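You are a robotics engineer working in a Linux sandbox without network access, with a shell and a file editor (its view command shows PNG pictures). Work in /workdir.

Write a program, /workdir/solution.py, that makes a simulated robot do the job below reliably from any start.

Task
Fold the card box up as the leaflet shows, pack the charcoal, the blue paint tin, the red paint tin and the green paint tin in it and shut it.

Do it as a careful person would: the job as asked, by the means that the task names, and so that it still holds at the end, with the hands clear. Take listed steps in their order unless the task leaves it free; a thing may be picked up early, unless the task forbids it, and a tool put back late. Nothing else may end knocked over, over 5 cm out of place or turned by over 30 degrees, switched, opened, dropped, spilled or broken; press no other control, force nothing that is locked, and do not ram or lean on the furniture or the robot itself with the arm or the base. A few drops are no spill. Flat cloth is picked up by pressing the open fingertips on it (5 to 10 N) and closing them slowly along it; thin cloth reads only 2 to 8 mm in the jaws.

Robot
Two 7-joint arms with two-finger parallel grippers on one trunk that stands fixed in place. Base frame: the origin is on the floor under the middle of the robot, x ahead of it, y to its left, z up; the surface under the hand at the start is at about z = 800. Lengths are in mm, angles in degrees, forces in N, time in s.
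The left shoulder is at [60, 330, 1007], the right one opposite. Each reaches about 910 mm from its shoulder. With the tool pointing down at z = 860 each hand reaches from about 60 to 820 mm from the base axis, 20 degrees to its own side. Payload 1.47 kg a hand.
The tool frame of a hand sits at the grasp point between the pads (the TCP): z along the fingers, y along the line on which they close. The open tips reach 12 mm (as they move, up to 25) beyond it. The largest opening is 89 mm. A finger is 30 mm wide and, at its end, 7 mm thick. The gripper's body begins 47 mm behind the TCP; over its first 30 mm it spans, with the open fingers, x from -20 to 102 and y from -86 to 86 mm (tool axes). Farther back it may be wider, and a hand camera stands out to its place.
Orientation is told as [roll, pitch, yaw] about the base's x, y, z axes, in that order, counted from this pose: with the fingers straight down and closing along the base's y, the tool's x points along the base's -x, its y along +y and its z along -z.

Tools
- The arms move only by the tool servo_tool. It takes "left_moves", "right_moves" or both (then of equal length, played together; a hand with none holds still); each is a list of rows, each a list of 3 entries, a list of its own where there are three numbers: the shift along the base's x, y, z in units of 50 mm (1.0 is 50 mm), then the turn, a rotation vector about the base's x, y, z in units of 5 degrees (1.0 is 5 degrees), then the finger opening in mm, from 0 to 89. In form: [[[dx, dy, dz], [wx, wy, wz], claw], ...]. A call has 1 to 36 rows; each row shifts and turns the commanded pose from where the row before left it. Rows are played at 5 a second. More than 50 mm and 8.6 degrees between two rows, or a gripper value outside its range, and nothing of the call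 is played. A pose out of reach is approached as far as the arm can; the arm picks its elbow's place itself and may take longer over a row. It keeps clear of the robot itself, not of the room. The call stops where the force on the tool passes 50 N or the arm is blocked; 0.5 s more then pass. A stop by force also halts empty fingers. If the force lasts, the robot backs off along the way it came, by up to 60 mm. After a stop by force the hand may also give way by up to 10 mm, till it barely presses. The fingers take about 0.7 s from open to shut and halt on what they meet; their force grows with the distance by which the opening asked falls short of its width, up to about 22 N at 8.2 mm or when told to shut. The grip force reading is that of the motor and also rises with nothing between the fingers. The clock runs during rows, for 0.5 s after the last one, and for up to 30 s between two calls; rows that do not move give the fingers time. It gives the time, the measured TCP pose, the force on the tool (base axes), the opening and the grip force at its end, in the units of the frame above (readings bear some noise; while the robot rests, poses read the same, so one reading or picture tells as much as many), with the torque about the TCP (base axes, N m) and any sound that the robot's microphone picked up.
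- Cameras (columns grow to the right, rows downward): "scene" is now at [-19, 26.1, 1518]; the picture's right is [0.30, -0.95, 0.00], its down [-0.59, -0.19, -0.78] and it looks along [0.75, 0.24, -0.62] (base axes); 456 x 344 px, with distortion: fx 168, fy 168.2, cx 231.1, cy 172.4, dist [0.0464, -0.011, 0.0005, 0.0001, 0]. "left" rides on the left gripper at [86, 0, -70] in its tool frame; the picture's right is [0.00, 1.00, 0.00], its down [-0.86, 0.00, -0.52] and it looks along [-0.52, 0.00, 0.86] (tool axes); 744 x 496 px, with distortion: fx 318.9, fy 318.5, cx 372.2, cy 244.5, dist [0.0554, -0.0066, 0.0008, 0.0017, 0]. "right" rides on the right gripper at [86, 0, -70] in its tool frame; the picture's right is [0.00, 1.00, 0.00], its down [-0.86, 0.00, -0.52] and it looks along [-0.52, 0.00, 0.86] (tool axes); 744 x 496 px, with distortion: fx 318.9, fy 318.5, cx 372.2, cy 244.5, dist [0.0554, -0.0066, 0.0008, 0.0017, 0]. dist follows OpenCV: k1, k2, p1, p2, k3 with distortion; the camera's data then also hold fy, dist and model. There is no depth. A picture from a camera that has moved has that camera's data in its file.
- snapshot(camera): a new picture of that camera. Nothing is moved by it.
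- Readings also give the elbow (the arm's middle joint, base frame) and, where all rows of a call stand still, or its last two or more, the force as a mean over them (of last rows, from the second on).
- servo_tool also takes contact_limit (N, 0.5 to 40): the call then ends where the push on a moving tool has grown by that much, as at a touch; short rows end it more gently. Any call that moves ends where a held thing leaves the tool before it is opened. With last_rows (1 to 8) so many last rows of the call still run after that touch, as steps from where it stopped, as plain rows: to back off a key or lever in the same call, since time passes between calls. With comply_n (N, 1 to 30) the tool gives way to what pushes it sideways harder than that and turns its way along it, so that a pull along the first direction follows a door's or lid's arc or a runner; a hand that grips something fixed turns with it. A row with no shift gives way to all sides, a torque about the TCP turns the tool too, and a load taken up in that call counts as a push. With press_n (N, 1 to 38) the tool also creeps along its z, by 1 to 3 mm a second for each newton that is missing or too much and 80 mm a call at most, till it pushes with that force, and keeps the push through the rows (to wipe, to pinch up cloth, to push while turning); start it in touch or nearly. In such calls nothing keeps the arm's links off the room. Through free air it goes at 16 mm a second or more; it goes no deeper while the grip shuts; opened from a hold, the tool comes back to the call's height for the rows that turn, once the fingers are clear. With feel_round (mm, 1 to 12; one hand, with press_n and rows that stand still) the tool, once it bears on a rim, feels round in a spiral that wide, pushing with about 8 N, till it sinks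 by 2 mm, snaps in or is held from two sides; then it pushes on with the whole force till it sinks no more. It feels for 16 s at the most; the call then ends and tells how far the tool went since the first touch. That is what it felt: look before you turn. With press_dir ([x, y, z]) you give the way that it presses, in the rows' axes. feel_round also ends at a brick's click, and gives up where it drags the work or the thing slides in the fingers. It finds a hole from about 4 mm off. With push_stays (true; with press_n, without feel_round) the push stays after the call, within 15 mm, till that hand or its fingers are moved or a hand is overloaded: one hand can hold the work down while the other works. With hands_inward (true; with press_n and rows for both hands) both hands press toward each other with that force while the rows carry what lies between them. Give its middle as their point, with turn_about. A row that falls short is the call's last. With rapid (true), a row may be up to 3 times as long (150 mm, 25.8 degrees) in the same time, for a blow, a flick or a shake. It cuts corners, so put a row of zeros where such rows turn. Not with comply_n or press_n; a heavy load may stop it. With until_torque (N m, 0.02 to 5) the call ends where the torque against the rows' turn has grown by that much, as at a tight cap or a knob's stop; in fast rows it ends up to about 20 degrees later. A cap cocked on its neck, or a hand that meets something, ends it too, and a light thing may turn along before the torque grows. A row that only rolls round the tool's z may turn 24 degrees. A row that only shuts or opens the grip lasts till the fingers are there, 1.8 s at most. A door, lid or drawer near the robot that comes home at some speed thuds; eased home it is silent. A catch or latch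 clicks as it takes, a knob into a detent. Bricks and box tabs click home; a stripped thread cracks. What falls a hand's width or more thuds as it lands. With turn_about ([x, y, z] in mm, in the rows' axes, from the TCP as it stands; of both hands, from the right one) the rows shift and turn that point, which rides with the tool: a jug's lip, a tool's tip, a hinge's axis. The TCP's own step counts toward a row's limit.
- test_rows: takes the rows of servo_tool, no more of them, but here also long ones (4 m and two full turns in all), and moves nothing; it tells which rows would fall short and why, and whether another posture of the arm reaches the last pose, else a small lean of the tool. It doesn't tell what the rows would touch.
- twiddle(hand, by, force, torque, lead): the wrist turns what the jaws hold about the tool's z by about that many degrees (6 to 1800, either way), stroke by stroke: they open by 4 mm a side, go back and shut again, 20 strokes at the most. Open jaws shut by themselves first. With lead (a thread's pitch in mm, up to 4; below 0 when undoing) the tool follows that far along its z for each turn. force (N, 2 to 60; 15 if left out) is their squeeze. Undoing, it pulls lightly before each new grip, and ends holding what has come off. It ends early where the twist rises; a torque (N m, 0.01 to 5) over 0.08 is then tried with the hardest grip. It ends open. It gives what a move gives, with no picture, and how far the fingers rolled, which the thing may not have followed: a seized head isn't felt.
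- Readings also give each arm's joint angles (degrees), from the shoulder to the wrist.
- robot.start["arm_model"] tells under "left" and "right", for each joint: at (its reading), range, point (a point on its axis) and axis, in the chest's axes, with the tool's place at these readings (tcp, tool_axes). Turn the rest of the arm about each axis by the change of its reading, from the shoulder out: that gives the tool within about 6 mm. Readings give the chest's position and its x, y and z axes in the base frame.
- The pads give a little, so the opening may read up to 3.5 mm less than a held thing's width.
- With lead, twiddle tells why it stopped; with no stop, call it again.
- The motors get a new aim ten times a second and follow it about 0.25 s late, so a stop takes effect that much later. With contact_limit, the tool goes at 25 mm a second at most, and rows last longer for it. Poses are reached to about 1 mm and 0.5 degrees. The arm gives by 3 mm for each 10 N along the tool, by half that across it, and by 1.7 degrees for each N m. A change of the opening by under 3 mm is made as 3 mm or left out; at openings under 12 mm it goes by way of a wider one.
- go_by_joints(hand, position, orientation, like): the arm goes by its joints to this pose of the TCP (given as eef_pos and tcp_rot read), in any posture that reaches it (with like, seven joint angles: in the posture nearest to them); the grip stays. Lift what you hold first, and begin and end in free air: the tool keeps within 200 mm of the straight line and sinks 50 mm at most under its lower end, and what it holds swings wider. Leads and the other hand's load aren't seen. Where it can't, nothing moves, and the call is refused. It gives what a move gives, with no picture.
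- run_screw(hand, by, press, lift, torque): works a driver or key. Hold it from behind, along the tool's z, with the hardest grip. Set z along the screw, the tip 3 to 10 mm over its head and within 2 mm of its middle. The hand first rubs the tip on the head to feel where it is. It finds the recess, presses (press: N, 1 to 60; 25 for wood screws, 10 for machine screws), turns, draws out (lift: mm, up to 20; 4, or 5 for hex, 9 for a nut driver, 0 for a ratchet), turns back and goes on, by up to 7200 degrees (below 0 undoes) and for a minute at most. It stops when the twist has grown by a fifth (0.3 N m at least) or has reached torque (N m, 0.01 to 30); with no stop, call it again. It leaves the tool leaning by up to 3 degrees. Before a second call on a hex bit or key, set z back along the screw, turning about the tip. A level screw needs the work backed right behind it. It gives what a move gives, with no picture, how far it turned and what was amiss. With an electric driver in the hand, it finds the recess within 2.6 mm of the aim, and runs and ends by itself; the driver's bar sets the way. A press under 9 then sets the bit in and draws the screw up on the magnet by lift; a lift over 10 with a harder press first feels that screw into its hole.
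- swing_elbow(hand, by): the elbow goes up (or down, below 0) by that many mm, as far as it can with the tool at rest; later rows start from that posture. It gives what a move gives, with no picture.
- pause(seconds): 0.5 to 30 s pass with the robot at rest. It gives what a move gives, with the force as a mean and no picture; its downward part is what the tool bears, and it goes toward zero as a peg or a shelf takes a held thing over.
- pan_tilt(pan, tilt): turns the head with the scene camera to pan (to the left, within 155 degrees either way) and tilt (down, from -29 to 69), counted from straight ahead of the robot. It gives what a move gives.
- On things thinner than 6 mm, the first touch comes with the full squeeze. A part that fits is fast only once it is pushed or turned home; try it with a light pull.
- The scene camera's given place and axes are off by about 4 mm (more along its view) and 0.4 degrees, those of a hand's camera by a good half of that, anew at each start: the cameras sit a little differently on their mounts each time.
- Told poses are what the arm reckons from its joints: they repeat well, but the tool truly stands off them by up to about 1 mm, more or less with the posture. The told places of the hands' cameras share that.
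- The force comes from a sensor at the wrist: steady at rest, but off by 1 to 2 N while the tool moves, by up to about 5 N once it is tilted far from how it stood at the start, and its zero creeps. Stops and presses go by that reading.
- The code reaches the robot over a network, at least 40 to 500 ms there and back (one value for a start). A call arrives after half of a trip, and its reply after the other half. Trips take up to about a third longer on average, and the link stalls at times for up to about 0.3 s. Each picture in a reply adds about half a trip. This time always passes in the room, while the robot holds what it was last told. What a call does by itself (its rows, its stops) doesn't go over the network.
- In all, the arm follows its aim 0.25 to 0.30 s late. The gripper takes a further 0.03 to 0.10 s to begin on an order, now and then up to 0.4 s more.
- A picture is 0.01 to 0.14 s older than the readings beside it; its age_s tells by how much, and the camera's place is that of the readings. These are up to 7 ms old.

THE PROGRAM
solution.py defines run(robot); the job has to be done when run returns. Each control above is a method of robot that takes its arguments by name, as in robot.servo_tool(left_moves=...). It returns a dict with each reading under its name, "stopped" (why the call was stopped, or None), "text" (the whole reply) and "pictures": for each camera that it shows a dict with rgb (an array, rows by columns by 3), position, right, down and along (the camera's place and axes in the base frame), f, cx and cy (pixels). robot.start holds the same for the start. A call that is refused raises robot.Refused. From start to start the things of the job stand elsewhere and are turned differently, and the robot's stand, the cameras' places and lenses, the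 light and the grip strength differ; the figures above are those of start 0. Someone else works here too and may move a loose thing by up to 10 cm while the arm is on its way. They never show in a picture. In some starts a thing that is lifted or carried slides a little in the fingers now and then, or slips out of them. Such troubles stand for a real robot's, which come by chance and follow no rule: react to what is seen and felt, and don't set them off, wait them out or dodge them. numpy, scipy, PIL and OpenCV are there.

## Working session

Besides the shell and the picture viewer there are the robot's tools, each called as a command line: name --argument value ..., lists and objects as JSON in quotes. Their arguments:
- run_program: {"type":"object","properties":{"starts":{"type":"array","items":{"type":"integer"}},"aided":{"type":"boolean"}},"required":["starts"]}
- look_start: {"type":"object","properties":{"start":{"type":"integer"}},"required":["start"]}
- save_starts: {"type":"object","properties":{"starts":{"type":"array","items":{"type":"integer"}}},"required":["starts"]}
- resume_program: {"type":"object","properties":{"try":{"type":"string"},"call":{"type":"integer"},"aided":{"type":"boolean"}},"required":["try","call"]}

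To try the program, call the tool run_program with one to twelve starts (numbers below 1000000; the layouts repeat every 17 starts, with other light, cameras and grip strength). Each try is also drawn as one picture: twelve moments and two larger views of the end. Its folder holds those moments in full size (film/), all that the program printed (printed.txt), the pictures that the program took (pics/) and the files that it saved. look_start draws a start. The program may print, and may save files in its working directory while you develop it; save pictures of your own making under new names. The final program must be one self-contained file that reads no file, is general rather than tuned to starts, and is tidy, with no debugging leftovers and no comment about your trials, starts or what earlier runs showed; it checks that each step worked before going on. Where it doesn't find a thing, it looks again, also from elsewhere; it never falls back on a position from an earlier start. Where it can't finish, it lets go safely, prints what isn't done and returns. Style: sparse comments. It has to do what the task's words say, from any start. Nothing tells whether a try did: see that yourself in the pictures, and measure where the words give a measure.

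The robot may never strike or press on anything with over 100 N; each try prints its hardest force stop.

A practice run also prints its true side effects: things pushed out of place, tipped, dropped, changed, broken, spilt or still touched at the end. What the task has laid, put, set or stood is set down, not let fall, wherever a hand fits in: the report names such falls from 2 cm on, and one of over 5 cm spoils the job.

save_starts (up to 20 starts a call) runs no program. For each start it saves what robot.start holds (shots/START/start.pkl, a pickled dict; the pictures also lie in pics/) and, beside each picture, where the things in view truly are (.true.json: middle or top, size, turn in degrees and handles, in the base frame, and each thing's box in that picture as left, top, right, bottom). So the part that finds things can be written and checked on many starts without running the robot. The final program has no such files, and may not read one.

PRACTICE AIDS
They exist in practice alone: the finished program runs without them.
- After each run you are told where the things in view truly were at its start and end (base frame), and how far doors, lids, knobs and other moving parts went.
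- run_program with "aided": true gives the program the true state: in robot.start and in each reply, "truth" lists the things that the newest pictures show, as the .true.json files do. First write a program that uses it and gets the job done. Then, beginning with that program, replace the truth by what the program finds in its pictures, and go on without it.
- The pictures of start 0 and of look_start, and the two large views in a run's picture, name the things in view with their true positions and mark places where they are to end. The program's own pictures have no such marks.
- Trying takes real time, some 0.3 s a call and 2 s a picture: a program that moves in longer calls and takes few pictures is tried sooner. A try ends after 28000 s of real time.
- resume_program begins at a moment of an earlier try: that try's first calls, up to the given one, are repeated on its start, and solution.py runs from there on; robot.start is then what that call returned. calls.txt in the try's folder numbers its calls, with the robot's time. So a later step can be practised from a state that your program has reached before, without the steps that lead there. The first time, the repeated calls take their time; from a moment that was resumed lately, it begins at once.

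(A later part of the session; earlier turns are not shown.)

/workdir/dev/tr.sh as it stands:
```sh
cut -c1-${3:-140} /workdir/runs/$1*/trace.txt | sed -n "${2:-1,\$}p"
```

```bash
cd /workdir; sh dev/tr.sh 090 '1,24' 150 | sed 's/\] \[[^]]*\] \[/] [/'
```

```text
  3  473s x [442. 353.  -1.] err [ 1.3  2.2 -0.5] ear++=87 ear-+=87 side+=88 side-=88 ear+-=88 ear--=88
    inner=33 top=54 front=38 [442. 353.  -1.] [-0.1 -1.3  1.2] [  -0.3 -127.6   51.7] 44.1
   0 top=62 inner=39 front=61 [442. 353.  -1.] [-0.3 -1.6  1. ] [ -0.2 -95.1  48.6] 44.1
   2 top=54 inner=34 front=70 [442. 353.  -1.] [-0.3 -2.5  0.1] [ -0.5 -82.5  55.8] 44.4
   4 top=42 inner=23 front=90 [442. 353.  -1.] [-1.6 -3.9 -0.1] [ -0.4 -67.5  58.8] 44.4
    top=72 inner=56 front=90 [442. 353.  -1.] [ -3.  -10.6  10.1] [  1.5 -66.8  40.5] 36.0
    inner=109 front=90 top=71 [442. 353.  -1.] [ 3.4 -0.4 -1.6] [  2.  -80.9  14.5] 9.6
    inner=104 front=90 top=75 [442. 353.  -1.] [-2.4 -3.2 -0.9] [ 22.9 -78.4  20. ] 13.2
    inner=104 front=90 top=75 [442. 353.  -1.] [-2.4 -4.9  3.3] [ 24.2 -78.3  18.9] 13.5
    inner=102 front=90 top=77 [443. 353.  -1.] [-2.5 -5.5  6.1] [ 24.4 -78.1  18.4] 13.5
    inner=99 front=90 top=80 [443. 353.  -1.] [-3.4 -7.2  9.3] [ 24.6 -77.9  17.4] 14.1
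   !! 25 heard: click, click
    inner=99 front=90 top=80 [443. 353.  -1.] [-4.8 -9.5 13.6] [ 24.7 -77.5  17.1] 14.4
    inner=99 front=90 top=82 [443. 353.  -1.] [ -5.4 -11.3  14.7] [ 24.9 -80.2  17. ] 9.6
    inner=97 front=90 top=82 [443. 353.  -1.] [-1.6 -4.4 10.5] [ 25.  -76.9  16. ] 16.5
    top=82 inner=97 front=90 [443. 353.  -1.] [0.2 0.  0.2] [ -0.6 -76.4  61.5] 0.0
    top=82 inner=97 front=90 [443. 353.  -1.] [0.  0.4 3.3] [  0.5 -75.6  57.6] 0.0
    top=82 inner=97 front=90 [443. 353.  -1.] [0.6 0.7 7.4] [  0.7 -75.   56.9] 0.0
    top=82 inner=97 front=90 [443. 353.  -1.] [-0.6 -0.9 12.1] [  0.9 -74.7  56.3] 0.0
    top=82 inner=97 front=90 [443. 353.  -1.] [-1.  -1.  14.4] [  0.9 -74.1  56.1] 0.0
 43  517s roll_front  [443. 352.  -1.] err [-0.4  0.2 -0.3] side+=90 ear--=90 inner=97 top=82 front=90
```

```bash
cd /workdir; ls; cat dev/mk.sh; wc src/*.py
```

```text
dev
pics
runs
shots
solution.py
src
start0
cd /workdir
if [ "$1" = final ]; then cat src/[a-g]_*.py > solution.py; else cat src/[a-f]_*.py dev/${1:-m}.py dev/aid.py > solution.py; fi
python3 -c "import ast;ast.parse(open('solution.py').read())"
   53   139  1133 src/a_geo.py
   77   558  3562 src/b_model.py
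  279  2247 16497 src/b_sight.py
  157   926  7257 src/c_arms.py
  195  1206  9925 src/d_job.py
  272  1885 13990 src/e_fold.py
  258  1532 13066 src/f_pack.py
   15    48   512 src/g_run.py
 1306  8541 65942 total
```

```bash
cd /workdir; cat src/a_geo.py src/b_model.py src/b_sight.py
```

```text
"""Folds the card box, packs the charcoal and the three paint tins in it and shuts it."""
import re

import cv2
import numpy as np
from scipy.ndimage import binary_fill_holes, gaussian_filter1d, maximum_filter1d
from scipy.optimize import least_squares
from scipy.spatial.transform import Rotation

X, Y, Z = np.eye(3)
SHOULDER = {'left': np.array([60., 330, 1007]), 'right': np.array([60., -330, 1007])}
OTHER = {'left': 'right', 'right': 'left'}
LENS = np.array([86., 0, -70])
TABLE = 800.


class Failed(Exception):
    pass


def sin(a):
    return np.sin(np.radians(a))


def cos(a):
    return np.cos(np.radians(a))


def wrap(a):
    return (a + 180) % 360 - 180


def unit(v):
    return np.asarray(v, float) / np.linalg.norm(v)


def bearing(v):
    return np.degrees(np.arctan2(v[1], v[0]))


def heading(a):
    return np.array([cos(a), sin(a), 0])


def rot(axis, a):
    return Rotation.from_rotvec(unit(axis) * a, degrees=True).as_matrix()


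def place(pose, points):
    """Box-frame points in the base frame; pose is x, y, yaw."""
    return np.asarray(points, float) @ rot(Z, pose[2]).T + [pose[0], pose[1], TABLE]


EARS = {'ear' + a + b: (int(a + '1'), int(b + '1')) for a in '+-' for b in '+-'}
HINGES = ['side+', 'side-', *EARS, 'front', 'top', 'inner', 'back', 'lid', 'wing+', 'wing-', 'flap']


def panels(fold):
    """Each panel's middle plane in the box frame: a point of its hinge, the hinge's direction, the way out and the inner normal."""
    out = {'floor': (Z * 1.5, X, Y, Z)}

    def hang(name, point, hinge, flat, normal):
        a = fold[name]
        out[name] = point, hinge, flat * cos(a) + normal * sin(a), normal * cos(a) - flat * sin(a)
        return out[name]
    for e, chain in ((-1, (('front', 51), ('top', 6.3), ('inner', 48))), (1, (('back', 51), ('lid', 153), ('flap', 41)))):
        point, way, normal = Z * 1.5 + Y * e * 81.5, Y * e, Z
        for name, length in chain:
            _, _, way, normal = hang(name, point, X, way, normal)
            point = point + way * length
    for e, s in ((1, '+'), (-1, '-')):
        point, _, way, normal = hang('side' + s, Z * 1.5 + X * e * 91.5, Y, X * e, Z)
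        hang('ear' + s + '+', point + Y * 78, way, Y, normal)
        hang('ear' + s + '-', point - Y * 78, way, -Y, normal)
        point, _, way, normal = out['lid']
        hang('wing' + s, point + X * e * 87, way, X * e, normal)
    return out


CREASE, CUT, STEP = range(3)


def marks(fold):
    """What shows on the card: dark creases, dashed cut edges and steps in shade. Each has its panel, kind and ends."""
    frames, out = panels(fold), []
    flat = lambda *names: all(abs(fold[n]) < 8 for n in names)

    def add(panel, kind, along, away, lift=1.5):
        point, hinge, way, normal = frames[panel]
        out.append((panel, kind, point + np.outer(along * np.ones(2), hinge) + np.outer(away * np.ones(2), way) + normal * lift))
    covered, rolled = fold['lid'] > 45, fold['front'] > 70
    if flat('front'):
        for along in ((-85, -72), (-28, 28), (72, 85)):
            add('floor', CREASE, along, -81.5)
    if flat('front', 'top', 'inner'):
        add('inner', CREASE, (-85, 85), 0.5)
    if rolled:
        add('front', STEP, (-85, 85), 52.5, -1)
        add('inner', STEP, (-85, 85), -1, -1.5)
    else:
        add('floor', CREASE, (34, 66), -76)
        add('floor', CREASE, (-66, -34), -76)
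    if fold['lid'] > 85:
        add('floor', CREASE, (-80, 80), -72.5, 50)
    if not covered:
        if flat('back'):
            add('floor', CREASE, (-85, 85), 81.5)
        add('lid', CREASE, (-82, 82), 0)
        add('lid', CREASE if flat('flap') else STEP, (-76, 76), 153 if flat('flap') else 152)
        if fold['flap'] > 20:
            add('flap', STEP, (-66, 66), 41, 0)
    for e, s in ((1, '+'), (-1, '-')):
        if flat('side' + s):
            add('floor', CREASE, e * 91.5, (-72, 72))
            for k in (1, -1):
                add('floor', CREASE, e * 93, (k * 85, k * 130))
                add('side' + s, CREASE, k * 78.5, (6.5, 46.5))
        if fold['side' + s] > 50:
            add('side' + s, CUT, (-75, 75), 51, 0)
            if not covered:
                add('floor', STEP, e * 90, (-65, 65))
        for ear in ('ear' + s + '+', 'ear' + s + '-'):
            if fold[ear] > 50 and not covered and not (rolled and ear[-1] == '-'):
                add(ear, CUT, 51, (4, 30), 0)
                add(ear, CUT, (50, 44), (32, 54), 0)
        if not covered:
            add('lid', CREASE if flat('wing' + s) else STEP, e * (87 if flat('wing' + s) else 85.5), (12.5, 139.5))
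            if fold['wing' + s] > 50:
                add('wing' + s, CUT, (56, 125), 41, 0)
    return out
class View:
    """A picture with its camera; mount corrects the camera's told place and axes."""

    def __init__(self, picture, mount=np.zeros(6)):
        self.data, self.mount = picture, mount
        self.rgb = np.asarray(picture['rgb'], np.float32)
        self.axes = np.array([picture['right'], picture['down'], picture['along']])
        self.eye = np.array(picture['position'], float)
        self.grey = np.log(self.rgb.mean(2) + 12)
        soft = cv2.GaussianBlur(self.rgb, (0, 0), 1.2)
        brown = (soft[..., 0] - soft[..., 2] > 0.09 * soft[..., 0] + 4).astype(np.uint8)
        brown = cv2.morphologyEx(brown, cv2.MORPH_CLOSE, np.ones((7, 7), np.uint8))
        self.brown = cv2.erode(brown, np.ones((9, 9), np.uint8)).astype(np.float32)
        soft = cv2.GaussianBlur(self.grey, (0, 0), 0.8)
        u, v = cv2.Sobel(soft, -1, 1, 0) / 8, cv2.Sobel(soft, -1, 0, 1) / 8
        a, b, c = (cv2.GaussianBlur(k, (0, 0), 2) for k in (u * u, v * v, u * v))
        self.dashes = np.sqrt(np.maximum((a + b) / 2 - np.hypot((a - b) / 2, c), 0))
        self.near_brown = cv2.dilate(self.brown, np.ones((17, 17), np.uint8))

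    def project(self, points, mount=None):
        mount, c = self.mount if mount is None else mount, self.data
        d = ((points - self.eye) @ self.axes.T - mount[:3]) @ Rotation.from_rotvec(mount[3:], degrees=True).as_matrix()
        x, y = np.moveaxis(d[..., :2] / np.maximum(d[..., 2:], 1), -1, 0)
        k1, k2, p1, p2, k3 = c['dist']
        r = np.minimum(x * x + y * y, 3)
        u = x * k + 2 * p1 * x * y + p2 * (r + 2 * x * x)
        v = y * k + 2 * p2 * x * y + p1 * (r + 2 * y * y)
        return np.stack([u * c['f'] + c['cx'], v * c['fy'] + c['cy']], -1)

    def on_plane(self, pixels, z):
        """Where the pixels' rays meet a level plane."""
        c = self.data
        lens = np.array([[c['f'], 0, c['cx']], [0, c['fy'], c['cy']], [0, 0, 1]])
        flat = cv2.undistortPoints(pixels.astype(float)[:, None], lens, np.array(c['dist'], float))[:, 0]
        rays = np.c_[flat, np.ones(len(flat))] @ self.axes
        return self.eye + rays * (z - self.eye[2]) / np.minimum(rays[:, 2:], -1e-3)

    def plane(self, xs, ys, z):
        """Pixels of a level grid; rows run along x, columns along y."""
        return self.project(np.stack(np.broadcast_arrays(xs[:, None], ys[None], float(z)), -1))


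def sample(image, pixels):
    flat = pixels.reshape(-1, *pixels.shape[-2:]).astype(np.float32)
    return cv2.remap(image, flat, None, cv2.INTER_LINEAR).reshape(pixels.shape[:-1] + image.shape[2:])


def find_table_edge(view):
    """x of the bench's front edge: the strongest straight step from dark to bright."""
    xs, ys = np.arange(180., 680, 2), np.arange(-200., 700, 6)
    grey = sample(view.grey, view.plane(xs, ys, TABLE))
    grey[grey < 3.6] = np.nan
    step = grey[4:] - grey[:-4]
    seen = np.isfinite(step)
    score = np.clip(np.nan_to_num(step), -0.4, 0.4).sum(1) / np.maximum(seen.sum(1), 40)
    score = gaussian_filter1d(score, 1)
    return xs[score.argmax() + 2] if score.max() > 0.15 else None


def search_box(view, found, centre, span, yaws):
    """The pose, anywhere within span of centre, at which the level creases and cut edges fit the picture best."""
    half, m = int((span + 340) / 2), int(span / 2)
    axis, layers = np.arange(-half, half + 1) * 2., {}
    for _, kind, ends in found:
        run = np.abs(ends[1] - ends[0])
        if kind != STEP and run.max() > 8 * np.median(run):
            layers.setdefault((kind, 3 + 7 * round((ends[:, 2].mean() - 3) / 7)), []).append((run.argmax(), ends))
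    planes = {}
    for kind, z in layers:
        pixels = view.plane(centre[0] + axis, centre[1] + axis, TABLE + z)
        planes[kind, z] = np.dstack([sample(image, pixels) for image in
                                     ((-view.dashes, view.near_brown) if kind == CUT else (view.grey, view.brown))])
    best = (-1, None)
    for yaw in yaws:
        total, turn = 0, cv2.getRotationMatrix2D((half, half), -float(yaw), 1)
        for layer, lines in layers.items():
            grey, brown = cv2.split(cv2.warpAffine(planes[layer], turn, (len(axis), len(axis))))
            for k in {k for k, _ in lines}:
                g, b = (grey, brown) if k == 0 else (grey.T.copy(), brown.T)
                g = cv2.GaussianBlur(g, (0, 0), sigmaX=1, sigmaY=4)
                dark = np.minimum(np.roll(g, 3, 1), np.roll(g, -3, 1)) - g
                sums = np.cumsum(np.tanh(np.maximum(dark, 0) / 0.03) * b, 0)
                for ends in (ends for along, ends in lines if along == k):
                    a, c = np.sort(np.round(ends[:, k] / 2).astype(int)) + half - m
                    j = int(round(ends[:, 1 - k].mean() / 2)) + half - m
                    part = (sums[c:c + 2 * m + 1] - sums[a:a + 2 * m + 1])[:, j:j + 2 * m + 1]
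                    total = total + (part.T if k else part)
        i, j = np.unravel_index(total.argmax(), total.shape)
        if total[i, j] > best[0]:
            best = total[i, j], np.r_[centre[:2] + rot(Z, yaw)[:2, :2] @ [2. * (i - m), 2. * (j - m)], yaw]
    return best[1]


def pieces(found, length=30):
    ends, kinds = [], []
    for _, kind, (a, b) in found:
        n = max(1, round(np.linalg.norm(b - a) / length))
        ends += [[a + (b - a) * k / n, a + (b - a) * (k + 1) / n] for k in range(n)]
        kinds += [kind] * n
    return np.array(ends), np.array(kinds)


OFFSETS = np.arange(-32, 32.1, 0.5)


def responses(view, ends, kinds):
    """How strongly each piece's kind of mark shows at OFFSETS (mm) across it, whether card is seen there, and pixels per mm across."""
    a, b = np.moveaxis(view.project(ends), 1, 0)
    normal = (b - a)[:, ::-1] * [1, -1] / (np.linalg.norm(b - a, axis=1, keepdims=True) + 1e-6)
    normal *= view.data['f'] / np.maximum((ends.mean(1) - view.eye) @ view.axes[2], 30)[:, None]
    along = a[:, None] + (b - a)[:, None] * np.linspace(0.03, 0.97, 16)[:, None]
    pixels = along[:, :, None] + normal[:, None, None] * OFFSETS[:, None]
    grey, dashes = sample(view.grey, pixels).mean(1), np.sqrt(sample(view.dashes, pixels)).mean(1) ** 2
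    soft = gaussian_filter1d(grey, 2.2)
    left, right = np.roll(soft, 8, 1) - soft, np.roll(soft, -8, 1) - soft
    slope = np.abs(gaussian_filter1d(grey, 1.6, order=1))
    strength = np.choose(kinds[:, None], [np.minimum((left + right) / 2, 2 * np.minimum(left, right)) / 0.035,
                                          (dashes - np.maximum(np.roll(dashes, 12, 1), np.roll(dashes, -12, 1))) / 0.025,
                                          (slope - gaussian_filter1d(slope, 8)) / 0.012])
    seen = np.where(kinds[:, None] == CREASE, sample(view.brown, pixels).min(1), sample(view.near_brown, pixels).min(1))
    return np.maximum(strength, 0) * seen, seen > 0.5, normal


def match_marks(view, found, pose):
    """Finds the marks near pose. Gives the better pose, the matches, how clearly they show and their sum."""
    ends, kinds = pieces(found)
    middle, rows = ends.mean(1), np.arange(len(ends))
    strength, seen, normal = responses(view, place(pose, ends), kinds)
    trust = np.where(kinds == STEP, 0.6, 1)
    vote = np.tanh(strength) * trust[:, None]
    pixel, across = view.project(place(pose, middle)), normal / (normal ** 2).sum(1, keepdims=True)
    slope = np.array([((view.project(place(pose + d, middle)) - pixel) * across).sum(1) for d in np.eye(3)])
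    tries = np.mgrid[-12:13, -12:13, -4:4.1:0.5].reshape(3, -1).T
    index = np.clip(np.round((tries @ slope - OFFSETS[0]) * 2).astype(int), 12, len(OFFSETS) - 13)
    best = (maximum_filter1d(vote, 3)[rows, index].sum(1) - np.linalg.norm(tries * [1, 1, 2], axis=1) * 0.06).argmax()
    window = index[best][:, None] + np.arange(-5, 6)
    peak = strength[rows[:, None], window]
    weight = np.maximum(peak - 0.6 * peak.max(1, keepdims=True), 0) + 1e-9
    offset = (weight * OFFSETS[window]).sum(1) / weight.sum(1)
    votes = vote[rows[:, None], window[:, 3:-3]].max(1)
    is_x = np.abs(ends[:, 1] - ends[:, 0]).argmax(1) == 1
    clear = min(votes[k].sum() / ((trust * seen[rows, index[best]])[k].sum() + 1.5) for k in (is_x, ~is_x))
    return pose + tries[best], (view, middle, pixel + normal * offset[:, None], across, np.tanh(peak.max(1)) * trust), clear, votes.sum()


def solve(matches, pose, mount=None):
    """Least squares over the matches for the pose and, where one is given, the camera's mount."""
    def misses(p):
        own = None if mount is None else p[3:]
        out = [((v.project(place(p, m), own) - px) * n).sum(1) * w for v, m, px, n, w in matches]
        return np.concatenate(out + [(p[:3] - pose) * 0.02] + ([] if mount is None else [p[3:] / [4, 4, 5, .5, .5, .5]]))
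    return least_squares(misses, np.r_[pose, [] if mount is None else mount], loss='soft_l1', f_scale=0.5).x


def carried_by(hinge):
    return ('lid', 'flap', 'wing+', 'wing-') if hinge == 'back' else (hinge,)


def find_angle(view, pose, fold, name, angles):
    """The angle at which a raised panel's marks show best, and how clearly."""
    scores = []
    for a in angles:
        ends, kinds = pieces([mark for mark in marks({**fold, name: a}) if mark[0] in carried_by(name)])
        strength, seen, _ = responses(view, place(pose, ends), kinds)
        k = len(OFFSETS) // 2
        scores.append([np.tanh(strength[:, k] / w).sum() / max(seen[:, k].sum(), 0.6 * len(ends)) for w in (1, 4)])
    clear, sharp = gaussian_filter1d(np.array(scores), 0.7, axis=0).T
    return angles[sharp.argmax()], clear[sharp.argmax()]


def read_box(view, pose, fold, asked=None):
    """Pose and angles of the box, which may have been moved; the panel asked for may stand anywhere. None if it is not seen clearly."""
    fold, known = dict(fold), [mark for mark in marks(fold) if mark[0] not in carried_by(asked)]
    near = match_marks(view, known, pose)
    far = match_marks(view, known, search_box(view, known, pose, 130, pose[2] + np.arange(-36, 37, 2)))
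    pose = (far if far[3] > 1.12 * near[3] else near)[0]
    loose = [name for name in ('side-', 'side+', *EARS) if fold[name] > 50] if fold['front'] < 70 else ['back'] * (fold['flap'] > 20 > fold['lid'])
    for name in loose:
        low, high = (max(-1, fold[name] - 8), fold[name] + 8) if name == 'back' else (max(52, fold[name] - 16), fold[name] + 16)
        angle, clear = find_angle(view, pose, fold, name, np.arange(low, high, 1.))
        fold[name] = angle if clear > 0.55 else fold[name]
    if asked:
        angle, clear = find_angle(view, pose, fold, asked, np.arange(*{'back': (0, 50), 'flap': (22, 88)}.get(asked, (52, 112)), 1.))
        fold[asked] = angle if clear > (0.33 if asked == 'back' else 0.55) else 0
    pose, found, clear, _ = match_marks(view, marks(fold), pose)
    return solve([found], pose), fold, clear


def lid_is_down(view, pose):
    """A lid that is down leaves a dark gap along the front wall and hides neither side wall's top."""
    gap = [('floor', CREASE, np.array([[-75, -72.5, 51.5], [75, -72.5, 51.5]]))]
    tops = [('floor', CUT, np.array([[x, -72, 52.5], [x, -12, 52.5]])) for x in (-91.5, 91.5)]
    ends, kinds = pieces(gap + tops)
    strength = responses(view, place(pose, ends), kinds)[0][:, np.abs(OFFSETS) <= 3].max(1)
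    return np.sort(strength[kinds == CREASE])[1] > 8 and strength[kinds == CUT].min() > 0.5


def colours(view):
    """Brightness and two log colour ratios (blue to red, green to the others), relative to wood and card."""
    r, g, b = np.moveaxis(np.log(cv2.GaussianBlur(view.rgb, (0, 0), 0.7) + 8), -1, 0)
    split = np.dstack([(r + g + b) / 3, b - r, g - (r + b) / 2]).astype(np.float32)
    wood = split[:280][view.brown[:280] > 0.5]
    return split - np.median(wood[wood[:, 0] >= np.median(wood[:, 0])], 0) if len(wood) else split * 0


def find_board(view):
    """Corners of the blue-grey board that the goods lie on."""
    xs, ys = np.arange(200., 900, 2), np.arange(-600., 400, 2)
    light, blue, _ = np.moveaxis(cv2.GaussianBlur(sample(colours(view), view.plane(xs, ys, TABLE + 9)), (0, 0), 1), -1, 0)
    mask = ((blue > 0.32) & (blue < 0.9) & (light > -0.85) & (light < 0.04)).astype(np.uint8)
    _, labels, stats, _ = cv2.connectedComponentsWithStats(cv2.morphologyEx(mask, cv2.MORPH_OPEN, np.ones((3, 3), np.uint8)))
    for k in 1 + np.argsort(-stats[1:, 4])[:3]:
        box = cv2.minAreaRect((np.argwhere(labels == k) * 2. + [xs[0], ys[0]]).astype(np.float32))
        if 135 < min(box[1]) < 175 and 255 < max(box[1]) < 305:
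            return cv2.boxPoints(box).astype(float)


ROUND = np.array([heading(a) for a in range(0, 360, 15)])
TIN = np.concatenate([ROUND * r + Z * z for r, z in ((23, 10.5), (24, 9), (24, 3), (22, -8), (10, -10.5))])
STICKS = np.mgrid[-1:2:2, -1:2:2, -1:2:2].reshape(3, -1).T * [54.5, 18, 10.]


class Thing:
    """A tin or the charcoal fitted to its outlines: lying flat on the given height, or else in any pose."""

    def __init__(self, name, sightings, start, flat_on=None):
        shape = STICKS if name == 'charcoal' else TIN
        turn = lambda p: Rotation.from_rotvec([*p[3:5], 0], degrees=True).as_matrix() @ rot(Z, p[5])
        full = lambda p: p if flat_on is None else np.r_[p[:2], flat_on + shape[:, 2].max(), 0, 0, p[5:]]

        def misses(p):
            own = full(p)
            points = shape @ turn(own).T + own[:3]
            out = [((view.project(points) @ ROUND[:, :2].T).max(0) - reach) * ((own[:3] - view.eye) @ view.axes[2]) / view.data['f'] + p[6]
                   for view, reach in sightings]
            return np.concatenate(out + [(p - np.r_[start, 0]) * [0, 0, 0.1, 0.01, 0.01, 0.002, 5]])
        fit = least_squares(misses, np.r_[start, 0], loss='soft_l1', f_scale=0.7, x_scale=[1, 1, 1, 3, 3, 3, 1], max_nfev=30)
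        self.sightings, self.numbers, self.miss = sightings, full(fit.x)[:6], np.sqrt(np.mean(fit.fun[:-7] ** 2))
        self.centre, self.axes = self.numbers[:3], turn(self.numbers)
        self.points = shape @ self.axes.T + self.centre
        self.flat = flat_on is not None
        self.sure = self.flat or len(sightings) > 1


def outlines(view, name):
    """Outlines of the whole blobs that have the thing's colour, at several strictnesses."""
    light, blue, green = np.moveaxis(colours(view), -1, 0)
    masks = {'charcoal': [(light < dark) & (blue > 0.22) for dark in (-0.9, -1.2, -1.5)],
             'blue': [(blue > least) & (green < 0) for least in (0.9, 1.15)],
             'red': [(green < -least) & (blue < 0.2) for least in (0.22, 0.35)],
             'green': [green > least for least in (0.16, 0.26)]}
    for mask in masks[name]:
        mask = binary_fill_holes(cv2.morphologyEx(mask.astype(np.uint8), cv2.MORPH_CLOSE, np.ones((3, 3), np.uint8))).astype(np.uint8)
        core = cv2.morphologyEx(mask, cv2.MORPH_OPEN, cv2.getStructuringElement(cv2.MORPH_ELLIPSE, (11, 11)))
        for outline in cv2.findContours(mask & cv2.dilate(core, np.ones((5, 5), np.uint8)), cv2.RETR_EXTERNAL, cv2.CHAIN_APPROX_NONE)[0]:
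            if outline.min() > 0 and np.all(outline.max(0) < np.array(mask.shape[::-1]) - 1):
                yield outline[:, 0]


def see_thing(view, name, support, edge, earlier=None):
    """The thing as it fits best. One that does not lie flat is only sure once a second picture bears it out."""
    flat, odd = [], []
    for outline in outlines(view, name):
        rim = view.on_plane(outline, TABLE + 20)[:, :2].astype(np.float32)
        (middle, sides, turn), area = cv2.minAreaRect(rim), cv2.contourArea(rim)
        if not (edge < middle[0] < edge + 420 and abs(middle[1]) < 750 and (1900 < area < 9000 if name == 'charcoal' else 800 < area < 4200)):
            continue
        seen, turn = [(view, (outline @ ROUND[:, :2].T).max(0) + 0.5)], turn + 90 * (sides[1] > sides[0])
        flat.append(Thing(name, seen, np.r_[middle, TABLE + 20, 0, 0, turn], support(middle)))
        if flat[-1].miss > 1.4:
            tilts = [heading(turn) * 90, heading(turn + 90)] if name == 'charcoal' else ROUND[::6] * 55
            if earlier and np.linalg.norm(earlier.centre[:2] - middle) < 40:
                seen = earlier.sightings[-1:] + seen
            odd += [Thing(name, seen, np.r_[middle, TABLE + 25, tilt[:2], turn]) for tilt in tilts]
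    fits = [fit for fit in flat if fit.miss <= 1.4] or [fit for fit in odd if fit.miss < 1.8 and TABLE < fit.centre[2] < TABLE + 75]
    return min(fits, key=lambda fit: fit.miss, default=None)
```

```bash
cd /workdir; cat src/c_arms.py src/d_job.py
```

```text
class Blocked(Failed):
    pass


def tip(opening):
    """How far the fingertips reach beyond the TCP."""
    return np.sqrt(55 ** 2 - (opening / 2 - 9) ** 2) - 31


def tool(camera, lean=0, toward=Y):
    """Tool axes: fingers down, or leant to point partly along toward, with the camera on the given side."""
    z = toward * sin(lean) - Z * cos(lean)
    x = unit(camera - z * (camera @ z))
    return np.column_stack([x, np.cross(z, x), z])


def stretch(hand, p, R):
    """Shoulder to wrist, which the arm spans up to 649 mm."""
    w = p - R[:, 2] * 269 - SHOULDER[hand]
    a = w @ R[:, 2]
    return np.hypot(a, np.sqrt(w @ w - a * a) - 76)


def within_reach(hand, point, R, offset, axis=None):
    """TCP pose that puts the tool's point offset at point, leant about it as far as the reach asks."""
    out = np.cross(point - SHOULDER[hand], Z)
    axis = out if axis is None else axis * np.sign(axis @ out)
    for lean in range(50):
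        Q = rot(axis, lean) @ R
        if stretch(hand, point - Q @ offset, Q) < 634:
            break
    return point - Q @ offset, Q


def swing_and_spin(R):
    n = np.cross(-Z, R[:, 2])
    swing = n / max(np.linalg.norm(n), 1e-9) * np.arctan2(np.linalg.norm(n), -R[2, 2])
    return swing, bearing(Rotation.from_rotvec(-swing).apply(R[:, 0]))


class Arms:
    """Moves by waypoints (TCP, axes, opening); None keeps what was."""

    def __init__(self, robot):
        self.robot, self.state, self.sounds = robot, dict(robot.start), ''
        self.aim = {h: self.measured(h) for h in SHOULDER}
        self.opening = {h: float(np.clip(self.width(h), 0, 89)) for h in SHOULDER}
        self.holding, self.carrying = dict.fromkeys(SHOULDER), False

    def note(self, reply):
        self.state.update(reply)
        self.sounds += ' '.join(line for line in reply['text'].splitlines() if 'heard' in line)
        return reply

    def measured(self, hand):
        R = Rotation.from_euler('xyz', self.state[hand + '_tcp_rot'], degrees=True).as_matrix()
        return np.array(self.state[hand + '_eef_pos'], float), R * [-1, 1, -1]

    def force(self, hand):
        return np.array(self.state[hand + '_ft_force'], float)

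    def width(self, hand):
        return self.state[hand + '_grip_width']

    def wait(self, seconds):
        self.note(self.robot.pause(seconds=seconds))

    def rows(self, hand, way, step=35, turn=7):
        """The way cut into waypoints a row apart."""
        (p0, R0), g0, rows = self.aim[hand], self.opening[hand], []
        for p, R, g in way:
            p, R, g = p0 if p is None else p, R0 if R is None else R, g0 if g is None else g
            w = Rotation.from_matrix(R @ R0.T).as_rotvec()
            n = int(np.ceil(max(1, np.linalg.norm(p - p0) / step, np.degrees(np.linalg.norm(w)) / turn)))
            rows += [(p0 + (p - p0) * k, Rotation.from_rotvec(w * k).as_matrix() @ R0, g0 + (g - g0) * k) for k in np.arange(1, n + 1) / n]
            p0, R0, g0 = p, R, g
        return rows

    def play(self, rows, **options):
        """Plays each hand's rows together. True where the call ended at a touch."""
        count = max(map(len, rows.values()))
        for k in range(0, count, 36):
            moves = {hand + '_moves': [] for hand in rows}
            for hand, way in rows.items():
                for p, R, g in (way + way[-1:] * (count - len(way)))[k:k + 36]:
                    turn = Rotation.from_matrix(R @ self.aim[hand][1].T).as_rotvec(degrees=True)
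                    moves[hand + '_moves'].append([((p - self.aim[hand][0]) / 50).tolist(), (turn / 5).tolist(), float(np.clip(g, 0, 89))])
                    self.aim[hand], self.opening[hand] = (p, R), g
            reply = self.note(self.robot.servo_tool(**moves, **options))
            stop = reply['stopped'] or ''
            if stop or 'press_n' in options or 'out of reach' in reply['text']:
                self.aim.update({hand: self.measured(hand) for hand in rows})
            if any(float(gap) > 10 for gap in re.findall(r'other arm; short by ([\d.]+)', reply['text'])):
                raise Blocked('the other arm is in the way')
            if 'as was asked' in stop:
                return True
            if 'left the tool' in stop:
                if self.carrying:
                    self.lose_load()
                done = k + int((re.findall(r'row (\d+)', stop) or [36])[0])
                return self.play({hand: self.rows(hand, way[min(done, len(way) - 1):], 49, 8.5) for hand, way in rows.items()}, **options)
            if stop:
                self.holding = {hand: spot and 'loose' for hand, spot in self.holding.items()}
                raise Blocked(stop)
        return False

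    def lose_load(self):
        self.carrying = False
        raise Blocked('it slipped from the fingers')

    def path(self, hand, way, step=35, turn=7, **options):
        return self.play({hand: self.rows(hand, way, step, turn)}, **options)

    def lower(self, hand, way):
        if self.path(hand, way, step=10, contact_limit=12):
            raise Blocked('something is in the way')

    def shift(self, hand, by, **options):
        return self.path(hand, [(self.aim[hand][0] + by, None, None)], **options)

    def grip(self, hand, opening, rows=3):
        self.path(hand, [(None, None, opening)] * rows)

    def fly(self, hand, goal, above=0):
        """Goes through free air, first up to the height above; the wrist turns the way that its joint allows."""
        p, R, g = goal
        for _ in range(3):
            (p0, R0), way = self.aim[hand], []
            if p0[2] + R0[2, 2] * 20 < TABLE + above - 10:
                p0, R0 = within_reach(hand, np.r_[(p0 + R0[:, 2] * 20)[:2], TABLE + above], R0, Z * 20)
                way = [(p0, R0, None)]
            (s0, a0), (s1, a1) = swing_and_spin(R0), swing_and_spin(R)
            b0, b1 = bearing(p0 - SHOULDER[hand]), bearing(p - SHOULDER[hand])
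            wrist = self.state[hand + '_joint angles'][6] * (1 if hand == 'left' else -1)
            spin = wrap(a1 - b1) - wrist - wrap(a0 - b0 - wrist) + wrap(b1 - b0)
            n = int(np.ceil(max(1, np.linalg.norm(p - p0) / 45, np.hypot(spin, np.degrees(np.linalg.norm(s1 - s0))) / 7.5)))
            for k in np.arange(1, n + 1) / n:
                way.append((p0 + (p - p0) * k, Rotation.from_rotvec(s0 + (s1 - s0) * k).as_matrix() @ tool(heading(a0 + spin * k)), g))
            self.path(hand, way, step=46, turn=8.5)
            at, axes = self.measured(hand)
            if np.linalg.norm(at - p) < 2.5 and Rotation.from_matrix(axes @ R.T).magnitude() < 0.014:
                return
            self.aim[hand], above = (at, axes), 0
        if np.linalg.norm(at - p) > 8:
            raise Blocked(f'the {hand} hand does not reach {np.round(p)}')

    def settle_posture(self, hand):
        """Elbow up and the camera facing away from the shoulder, so that the wrist has room both ways."""
        e = 1 if hand == 'left' else -1
        try:
            self.note(self.robot.go_by_joints(hand=hand, position=[400, e * 330, 1090], orientation=[0, 0, 180],
                                              like=[0, -20, 0, 115, 0, 88, 0]))
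        except self.robot.Refused:
            pass
        self.aim[hand] = self.measured(hand)


SEATS = {'charcoal': (0, 43), 'blue': (54, -22), 'red': (0, -22), 'green': (-54, -22)}
OUTLINE = np.array([[e * x, y, 0] for e in (1, -1) for x, y in
                    ((0, -191), (45, -191), (92, -191), (143, -136), (143, 0), (143, 136), (128, 262), (70, 327), (0, 327))], float)


def breadth(name):
    return 36 if name == 'charcoal' else 48


class Job(Arms):
    """Box frame: origin under the middle of the floor panel, y toward the lid, z up."""

    def __init__(self, robot):
        super().__init__(robot)
        self.pose = self.station = self.edge = self.board = None
        self.goods, self.laid = {}, set()
        self.fold = dict.fromkeys(HINGES, 0.)
        self.mount = {h: np.zeros(6) for h in SHOULDER}

    def at(self, hand, point, R, g=0, off=0, square=False):
        """Waypoint with the fingertips' middle, or the place off along the closing line, at a box-frame point."""
        R = rot(Z, self.pose[2]) @ R
        p, Q = within_reach(hand, place(self.pose, point), R, np.array([0, off, tip(g)]), R[:, 1] if square else None)
        dip = (np.abs(Q[2, :2]) - np.abs(R[2, :2])) @ [15, g / 2 + 7]
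        return p + Z * max(dip, 0), Q, g

    def local(self, point):
        return (point - place(self.pose, [0, 0, 0])) @ rot(Z, self.pose[2])

    def snap(self, camera):
        picture = self.note(self.robot.snapshot(camera=camera))['pictures'][camera]
        return View(picture, self.mount.get(camera, np.zeros(6)))

    def view(self, hand, target, azimuth=None, distance=310, g=None, above=130):
        """A picture with the base-frame target in the part that the fingers leave free."""
        if azimuth is None:
            azimuth = swing_and_spin(self.aim[hand][1])[1]
        sight = LENS + np.array([-sin(16), 0, cos(16)]) * distance
        self.fly(hand, (*within_reach(hand, np.array(target, float), tool(heading(azimuth)), sight), g), above)
        return self.snap(hand)

    def park(self, hand):
        self.let_go(hand)
        y = max(330, self.pose[1] + 330) if hand == 'left' else min(-250, self.pose[1] - 420)
        if np.linalg.norm(self.aim[hand][0] - [380, y, 1060]) > 60:
            self.fly(hand, (np.array([380, y, 1060]), tool(X), None), 180)

    def survey(self):
        for hand in SHOULDER:
            self.settle_posture(hand)
        for x, y in ((520, 230), (600, 120), (480, 380)):
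            view = self.view('left', [x, y, TABLE], 0, 420, 89)
            self.pose = search_box(view, marks(self.fold), np.array([x + 30., y]), 260, np.arange(-70, 290, 2))
            if match_marks(view, marks(self.fold), self.pose)[2] > 0.48:
                break
        else:
            raise Failed('the flat box was not found')
        self.calibrate('left', (0, -80, 80), 40)
        for back in (130, 200, 60):
            self.edge = find_table_edge(self.view('left', [self.pose[0] - back, self.pose[1], TABLE], 0, 380))
            if self.edge is not None and 60 < self.pose[0] - self.edge < 330:
                break
        else:
            raise Failed("the bench's edge was not found")
        self.park('left')
        for x, y in ((0, -380), (60, -480), (-40, -280)):
            self.board = find_board(self.view('right', [self.pose[0] + x, self.pose[1] + y, TABLE], 0, 400, 89))
            if self.board is not None:
                break
        else:
            raise Failed('the board with the goods was not found')
        self.park('right')
        return True

    def calibrate(self, hand, turns, y):
        """Looks at the flat box from several sides, which tells how the camera sits on its mount."""
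        matches = []
        for turn in turns * 2:
            target = place(self.pose, [0, y, 0])
            view = self.view(hand, target, bearing(target - SHOULDER[hand]) + turn, g=89)
            pose, _, clear = read_box(view, self.pose, self.fold)
            if clear > 0.45:
                matches = matches if np.linalg.norm((pose - self.pose)[:2]) < 20 else []
                matches.append(match_marks(view, marks(self.fold), pose)[1])
                self.pose = pose
            if len(matches) == len(turns):
                break
        if len(matches) > 1:
            result = solve(matches, self.pose, self.mount[hand])
            self.pose, self.mount[hand] = result[:3], result[3:]

    def look(self, hand, y=20, asked=None):
        """Finds the box again, if need be from farther off and from other sides. Gives the picture."""
        for azimuth, distance, aside in ((0, 320, 0), (0, 320, 0), (-25, 350, -20), (0, 400, 0), (30, 380, 70), (-30, 380, -70), (0, 320, 0)):
            if distance > 350:
                self.park(OTHER[hand])
            view = self.view(hand, place(self.pose, [8, y + aside, 20]), azimuth, distance)
            pose, fold, clear = read_box(view, self.pose, self.fold, asked)
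            if clear > 0.45:
                moved, self.pose, self.fold = np.linalg.norm((pose - self.pose)[:2]), pose, fold
                if moved < 30:
                    return view
        raise Failed('the box is not to be seen')

    def clear_of_board(self, x, yaw, outline):
        """The least y of the box at which the box-frame outline points keep off the board."""
        rim = np.concatenate([np.linspace(a, b, 30) for a, b in zip(self.board, np.roll(self.board, 1, 0))])
        points = place([x, 0, yaw], outline)
        near = np.abs(rim[:, None, 0] - points[None, :, 0]) < 30
        return np.max((rim[:, None, 1] - points[None, :, 1])[near], initial=-1000)

    def flat_station(self, x):
        room = np.r_[OUTLINE - Y * 15, [[0, -232, 0], [-170, -145, 0], [170, -145, 0]]]
        return np.array([x, max(170, self.clear_of_board(x, 0, room)), 0])

    def slide(self, goal):
        """Draws the flat card over the bench, clear of the board and the back; turning it takes both hands."""
        start = self.pose.copy()
        start[2] = (start[2] + 70) % 360 - 70
        whole = goal[2] - start[2]
        turn = np.clip(1.2 * whole + 2.5 * np.sign(whole), -65, 65) if abs(whole) > 2.5 else 0
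        deepest = max(self.edge + 335, place(start, OUTLINE)[:, 0].max())
        poses = [start]
        for k in np.linspace(0, 1, 6 + int(abs(turn) / 3))[1:]:
            x, y, yaw = start + np.r_[goal[:2] - start[:2], turn] * k
            x = min(x, deepest - place([0, 0, yaw], OUTLINE)[:, 0].max())
            poses.append(np.array([x, max(y, self.clear_of_board(x, yaw, OUTLINE) + 12), yaw]))
        across, ahead = heading(90 - start[2] - turn / 2), heading(-start[2] - turn / 2)
        grips = {'left': (Z * 3, tool(ahead, 15, -across))}
        if turn:
            arm = across * (112 if abs(across[0]) > 0.4 else 160)
            grips = {'left': (Z * 3 + arm, tool(ahead, 20, -across)), 'right': (Z * 3 - arm, tool(ahead, 25, across))}
        self.park('right')
        for hand, (spot, R) in grips.items():
            self.let_go(hand)
            self.fly(hand, self.at(hand, spot + Z * 110, R), 130)
            self.path(hand, [self.at(hand, spot + Z * 70, R)], step=25)
            self.lower(hand, [self.at(hand, spot + Z * 10, R)])
            self.holding[hand] = 'loose'
            self.shift(hand, -Z * 18, contact_limit=3, step=2)
            grips[hand] = spot + Z * (self.aim[hand][0][2] - self.at(hand, spot, R)[0][2] - 4.5), R
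        ways = {hand: [] for hand in grips}
        for self.pose in poses:
            for hand, (spot, R) in grips.items():
                ways[hand].append(self.at(hand, spot, R))
        self.play({hand: self.rows(hand, way, 49, 8.5) for hand, way in ways.items()})
        for hand in grips:
            self.let_go(hand)
        self.park('right')
        self.look('left', 50)

    def bring(self, x):
        self.station = self.flat_station(x)
        for _ in range(8):
            if np.all(np.abs([*(self.pose - self.station)[:2], wrap(self.pose[2])]) < [10, 18, 5]):
                return True
            self.slide(self.station)
        raise Blocked('the card could not be drawn into place')

    def hold(self, hand, x, y, look, camera=X, lean=35):
        """Pins the card to the bench with the shut fingertips; the push stays while the other hand looks and works."""
        other, toward = OTHER[hand], Y if hand == 'right' else -Y
        R = tool(camera, lean, toward)
        for _ in range(3):
            if self.holding[hand] != (x, y):
                self.park(other)
                self.let_go(hand)
                self.fly(hand, self.at(hand, np.array([x, y, 130]) - toward * 20, R), 150)
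                self.path(hand, [self.at(hand, np.array([x, y, 80]) - toward * 9, R)], step=25)
                self.lower(hand, [self.at(hand, [x, y, 40], R), self.at(hand, [x, y, 22], R)])
                self.path(hand, [self.at(hand, [x, y, 9], R)])
                if y > 132:
                    self.fold['back'] = 0
                self.holding[hand] = (x, y)
                self.path(hand, [(None, None, None)] * 8, press_n=32, press_dir=[0, 0, -1], push_stays=True, comply_n=2)
                self.look(other, look)
            if np.linalg.norm(self.fingertips(hand)[:2] - [x, y]) < 20 and self.force(hand)[2] > 18:
                return
            self.holding[hand] = 'loose'
        raise Blocked('the card could not be held down')

    def fingertips(self, hand):
        p, R = self.measured(hand)
        return self.local(p + R[:, 2] * tip(np.clip(self.width(hand), 0, 89)))

    def let_go(self, hand):
        spot, self.holding[hand] = self.holding[hand], None
        if spot:
            if self.width(hand) > 2:
                self.grip(hand, min(89, self.width(hand) + 16), 2)
            p, R = self.measured(hand)
            p, Q = within_reach(hand, p + R[:, 2] * 20 + Z * 130, R, Z * 20)
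            self.path(hand, [(self.aim[hand][0] + Z * 45, None, None), (p, Q, None)], step=25)
            self.aim[hand] = self.measured(hand)
```

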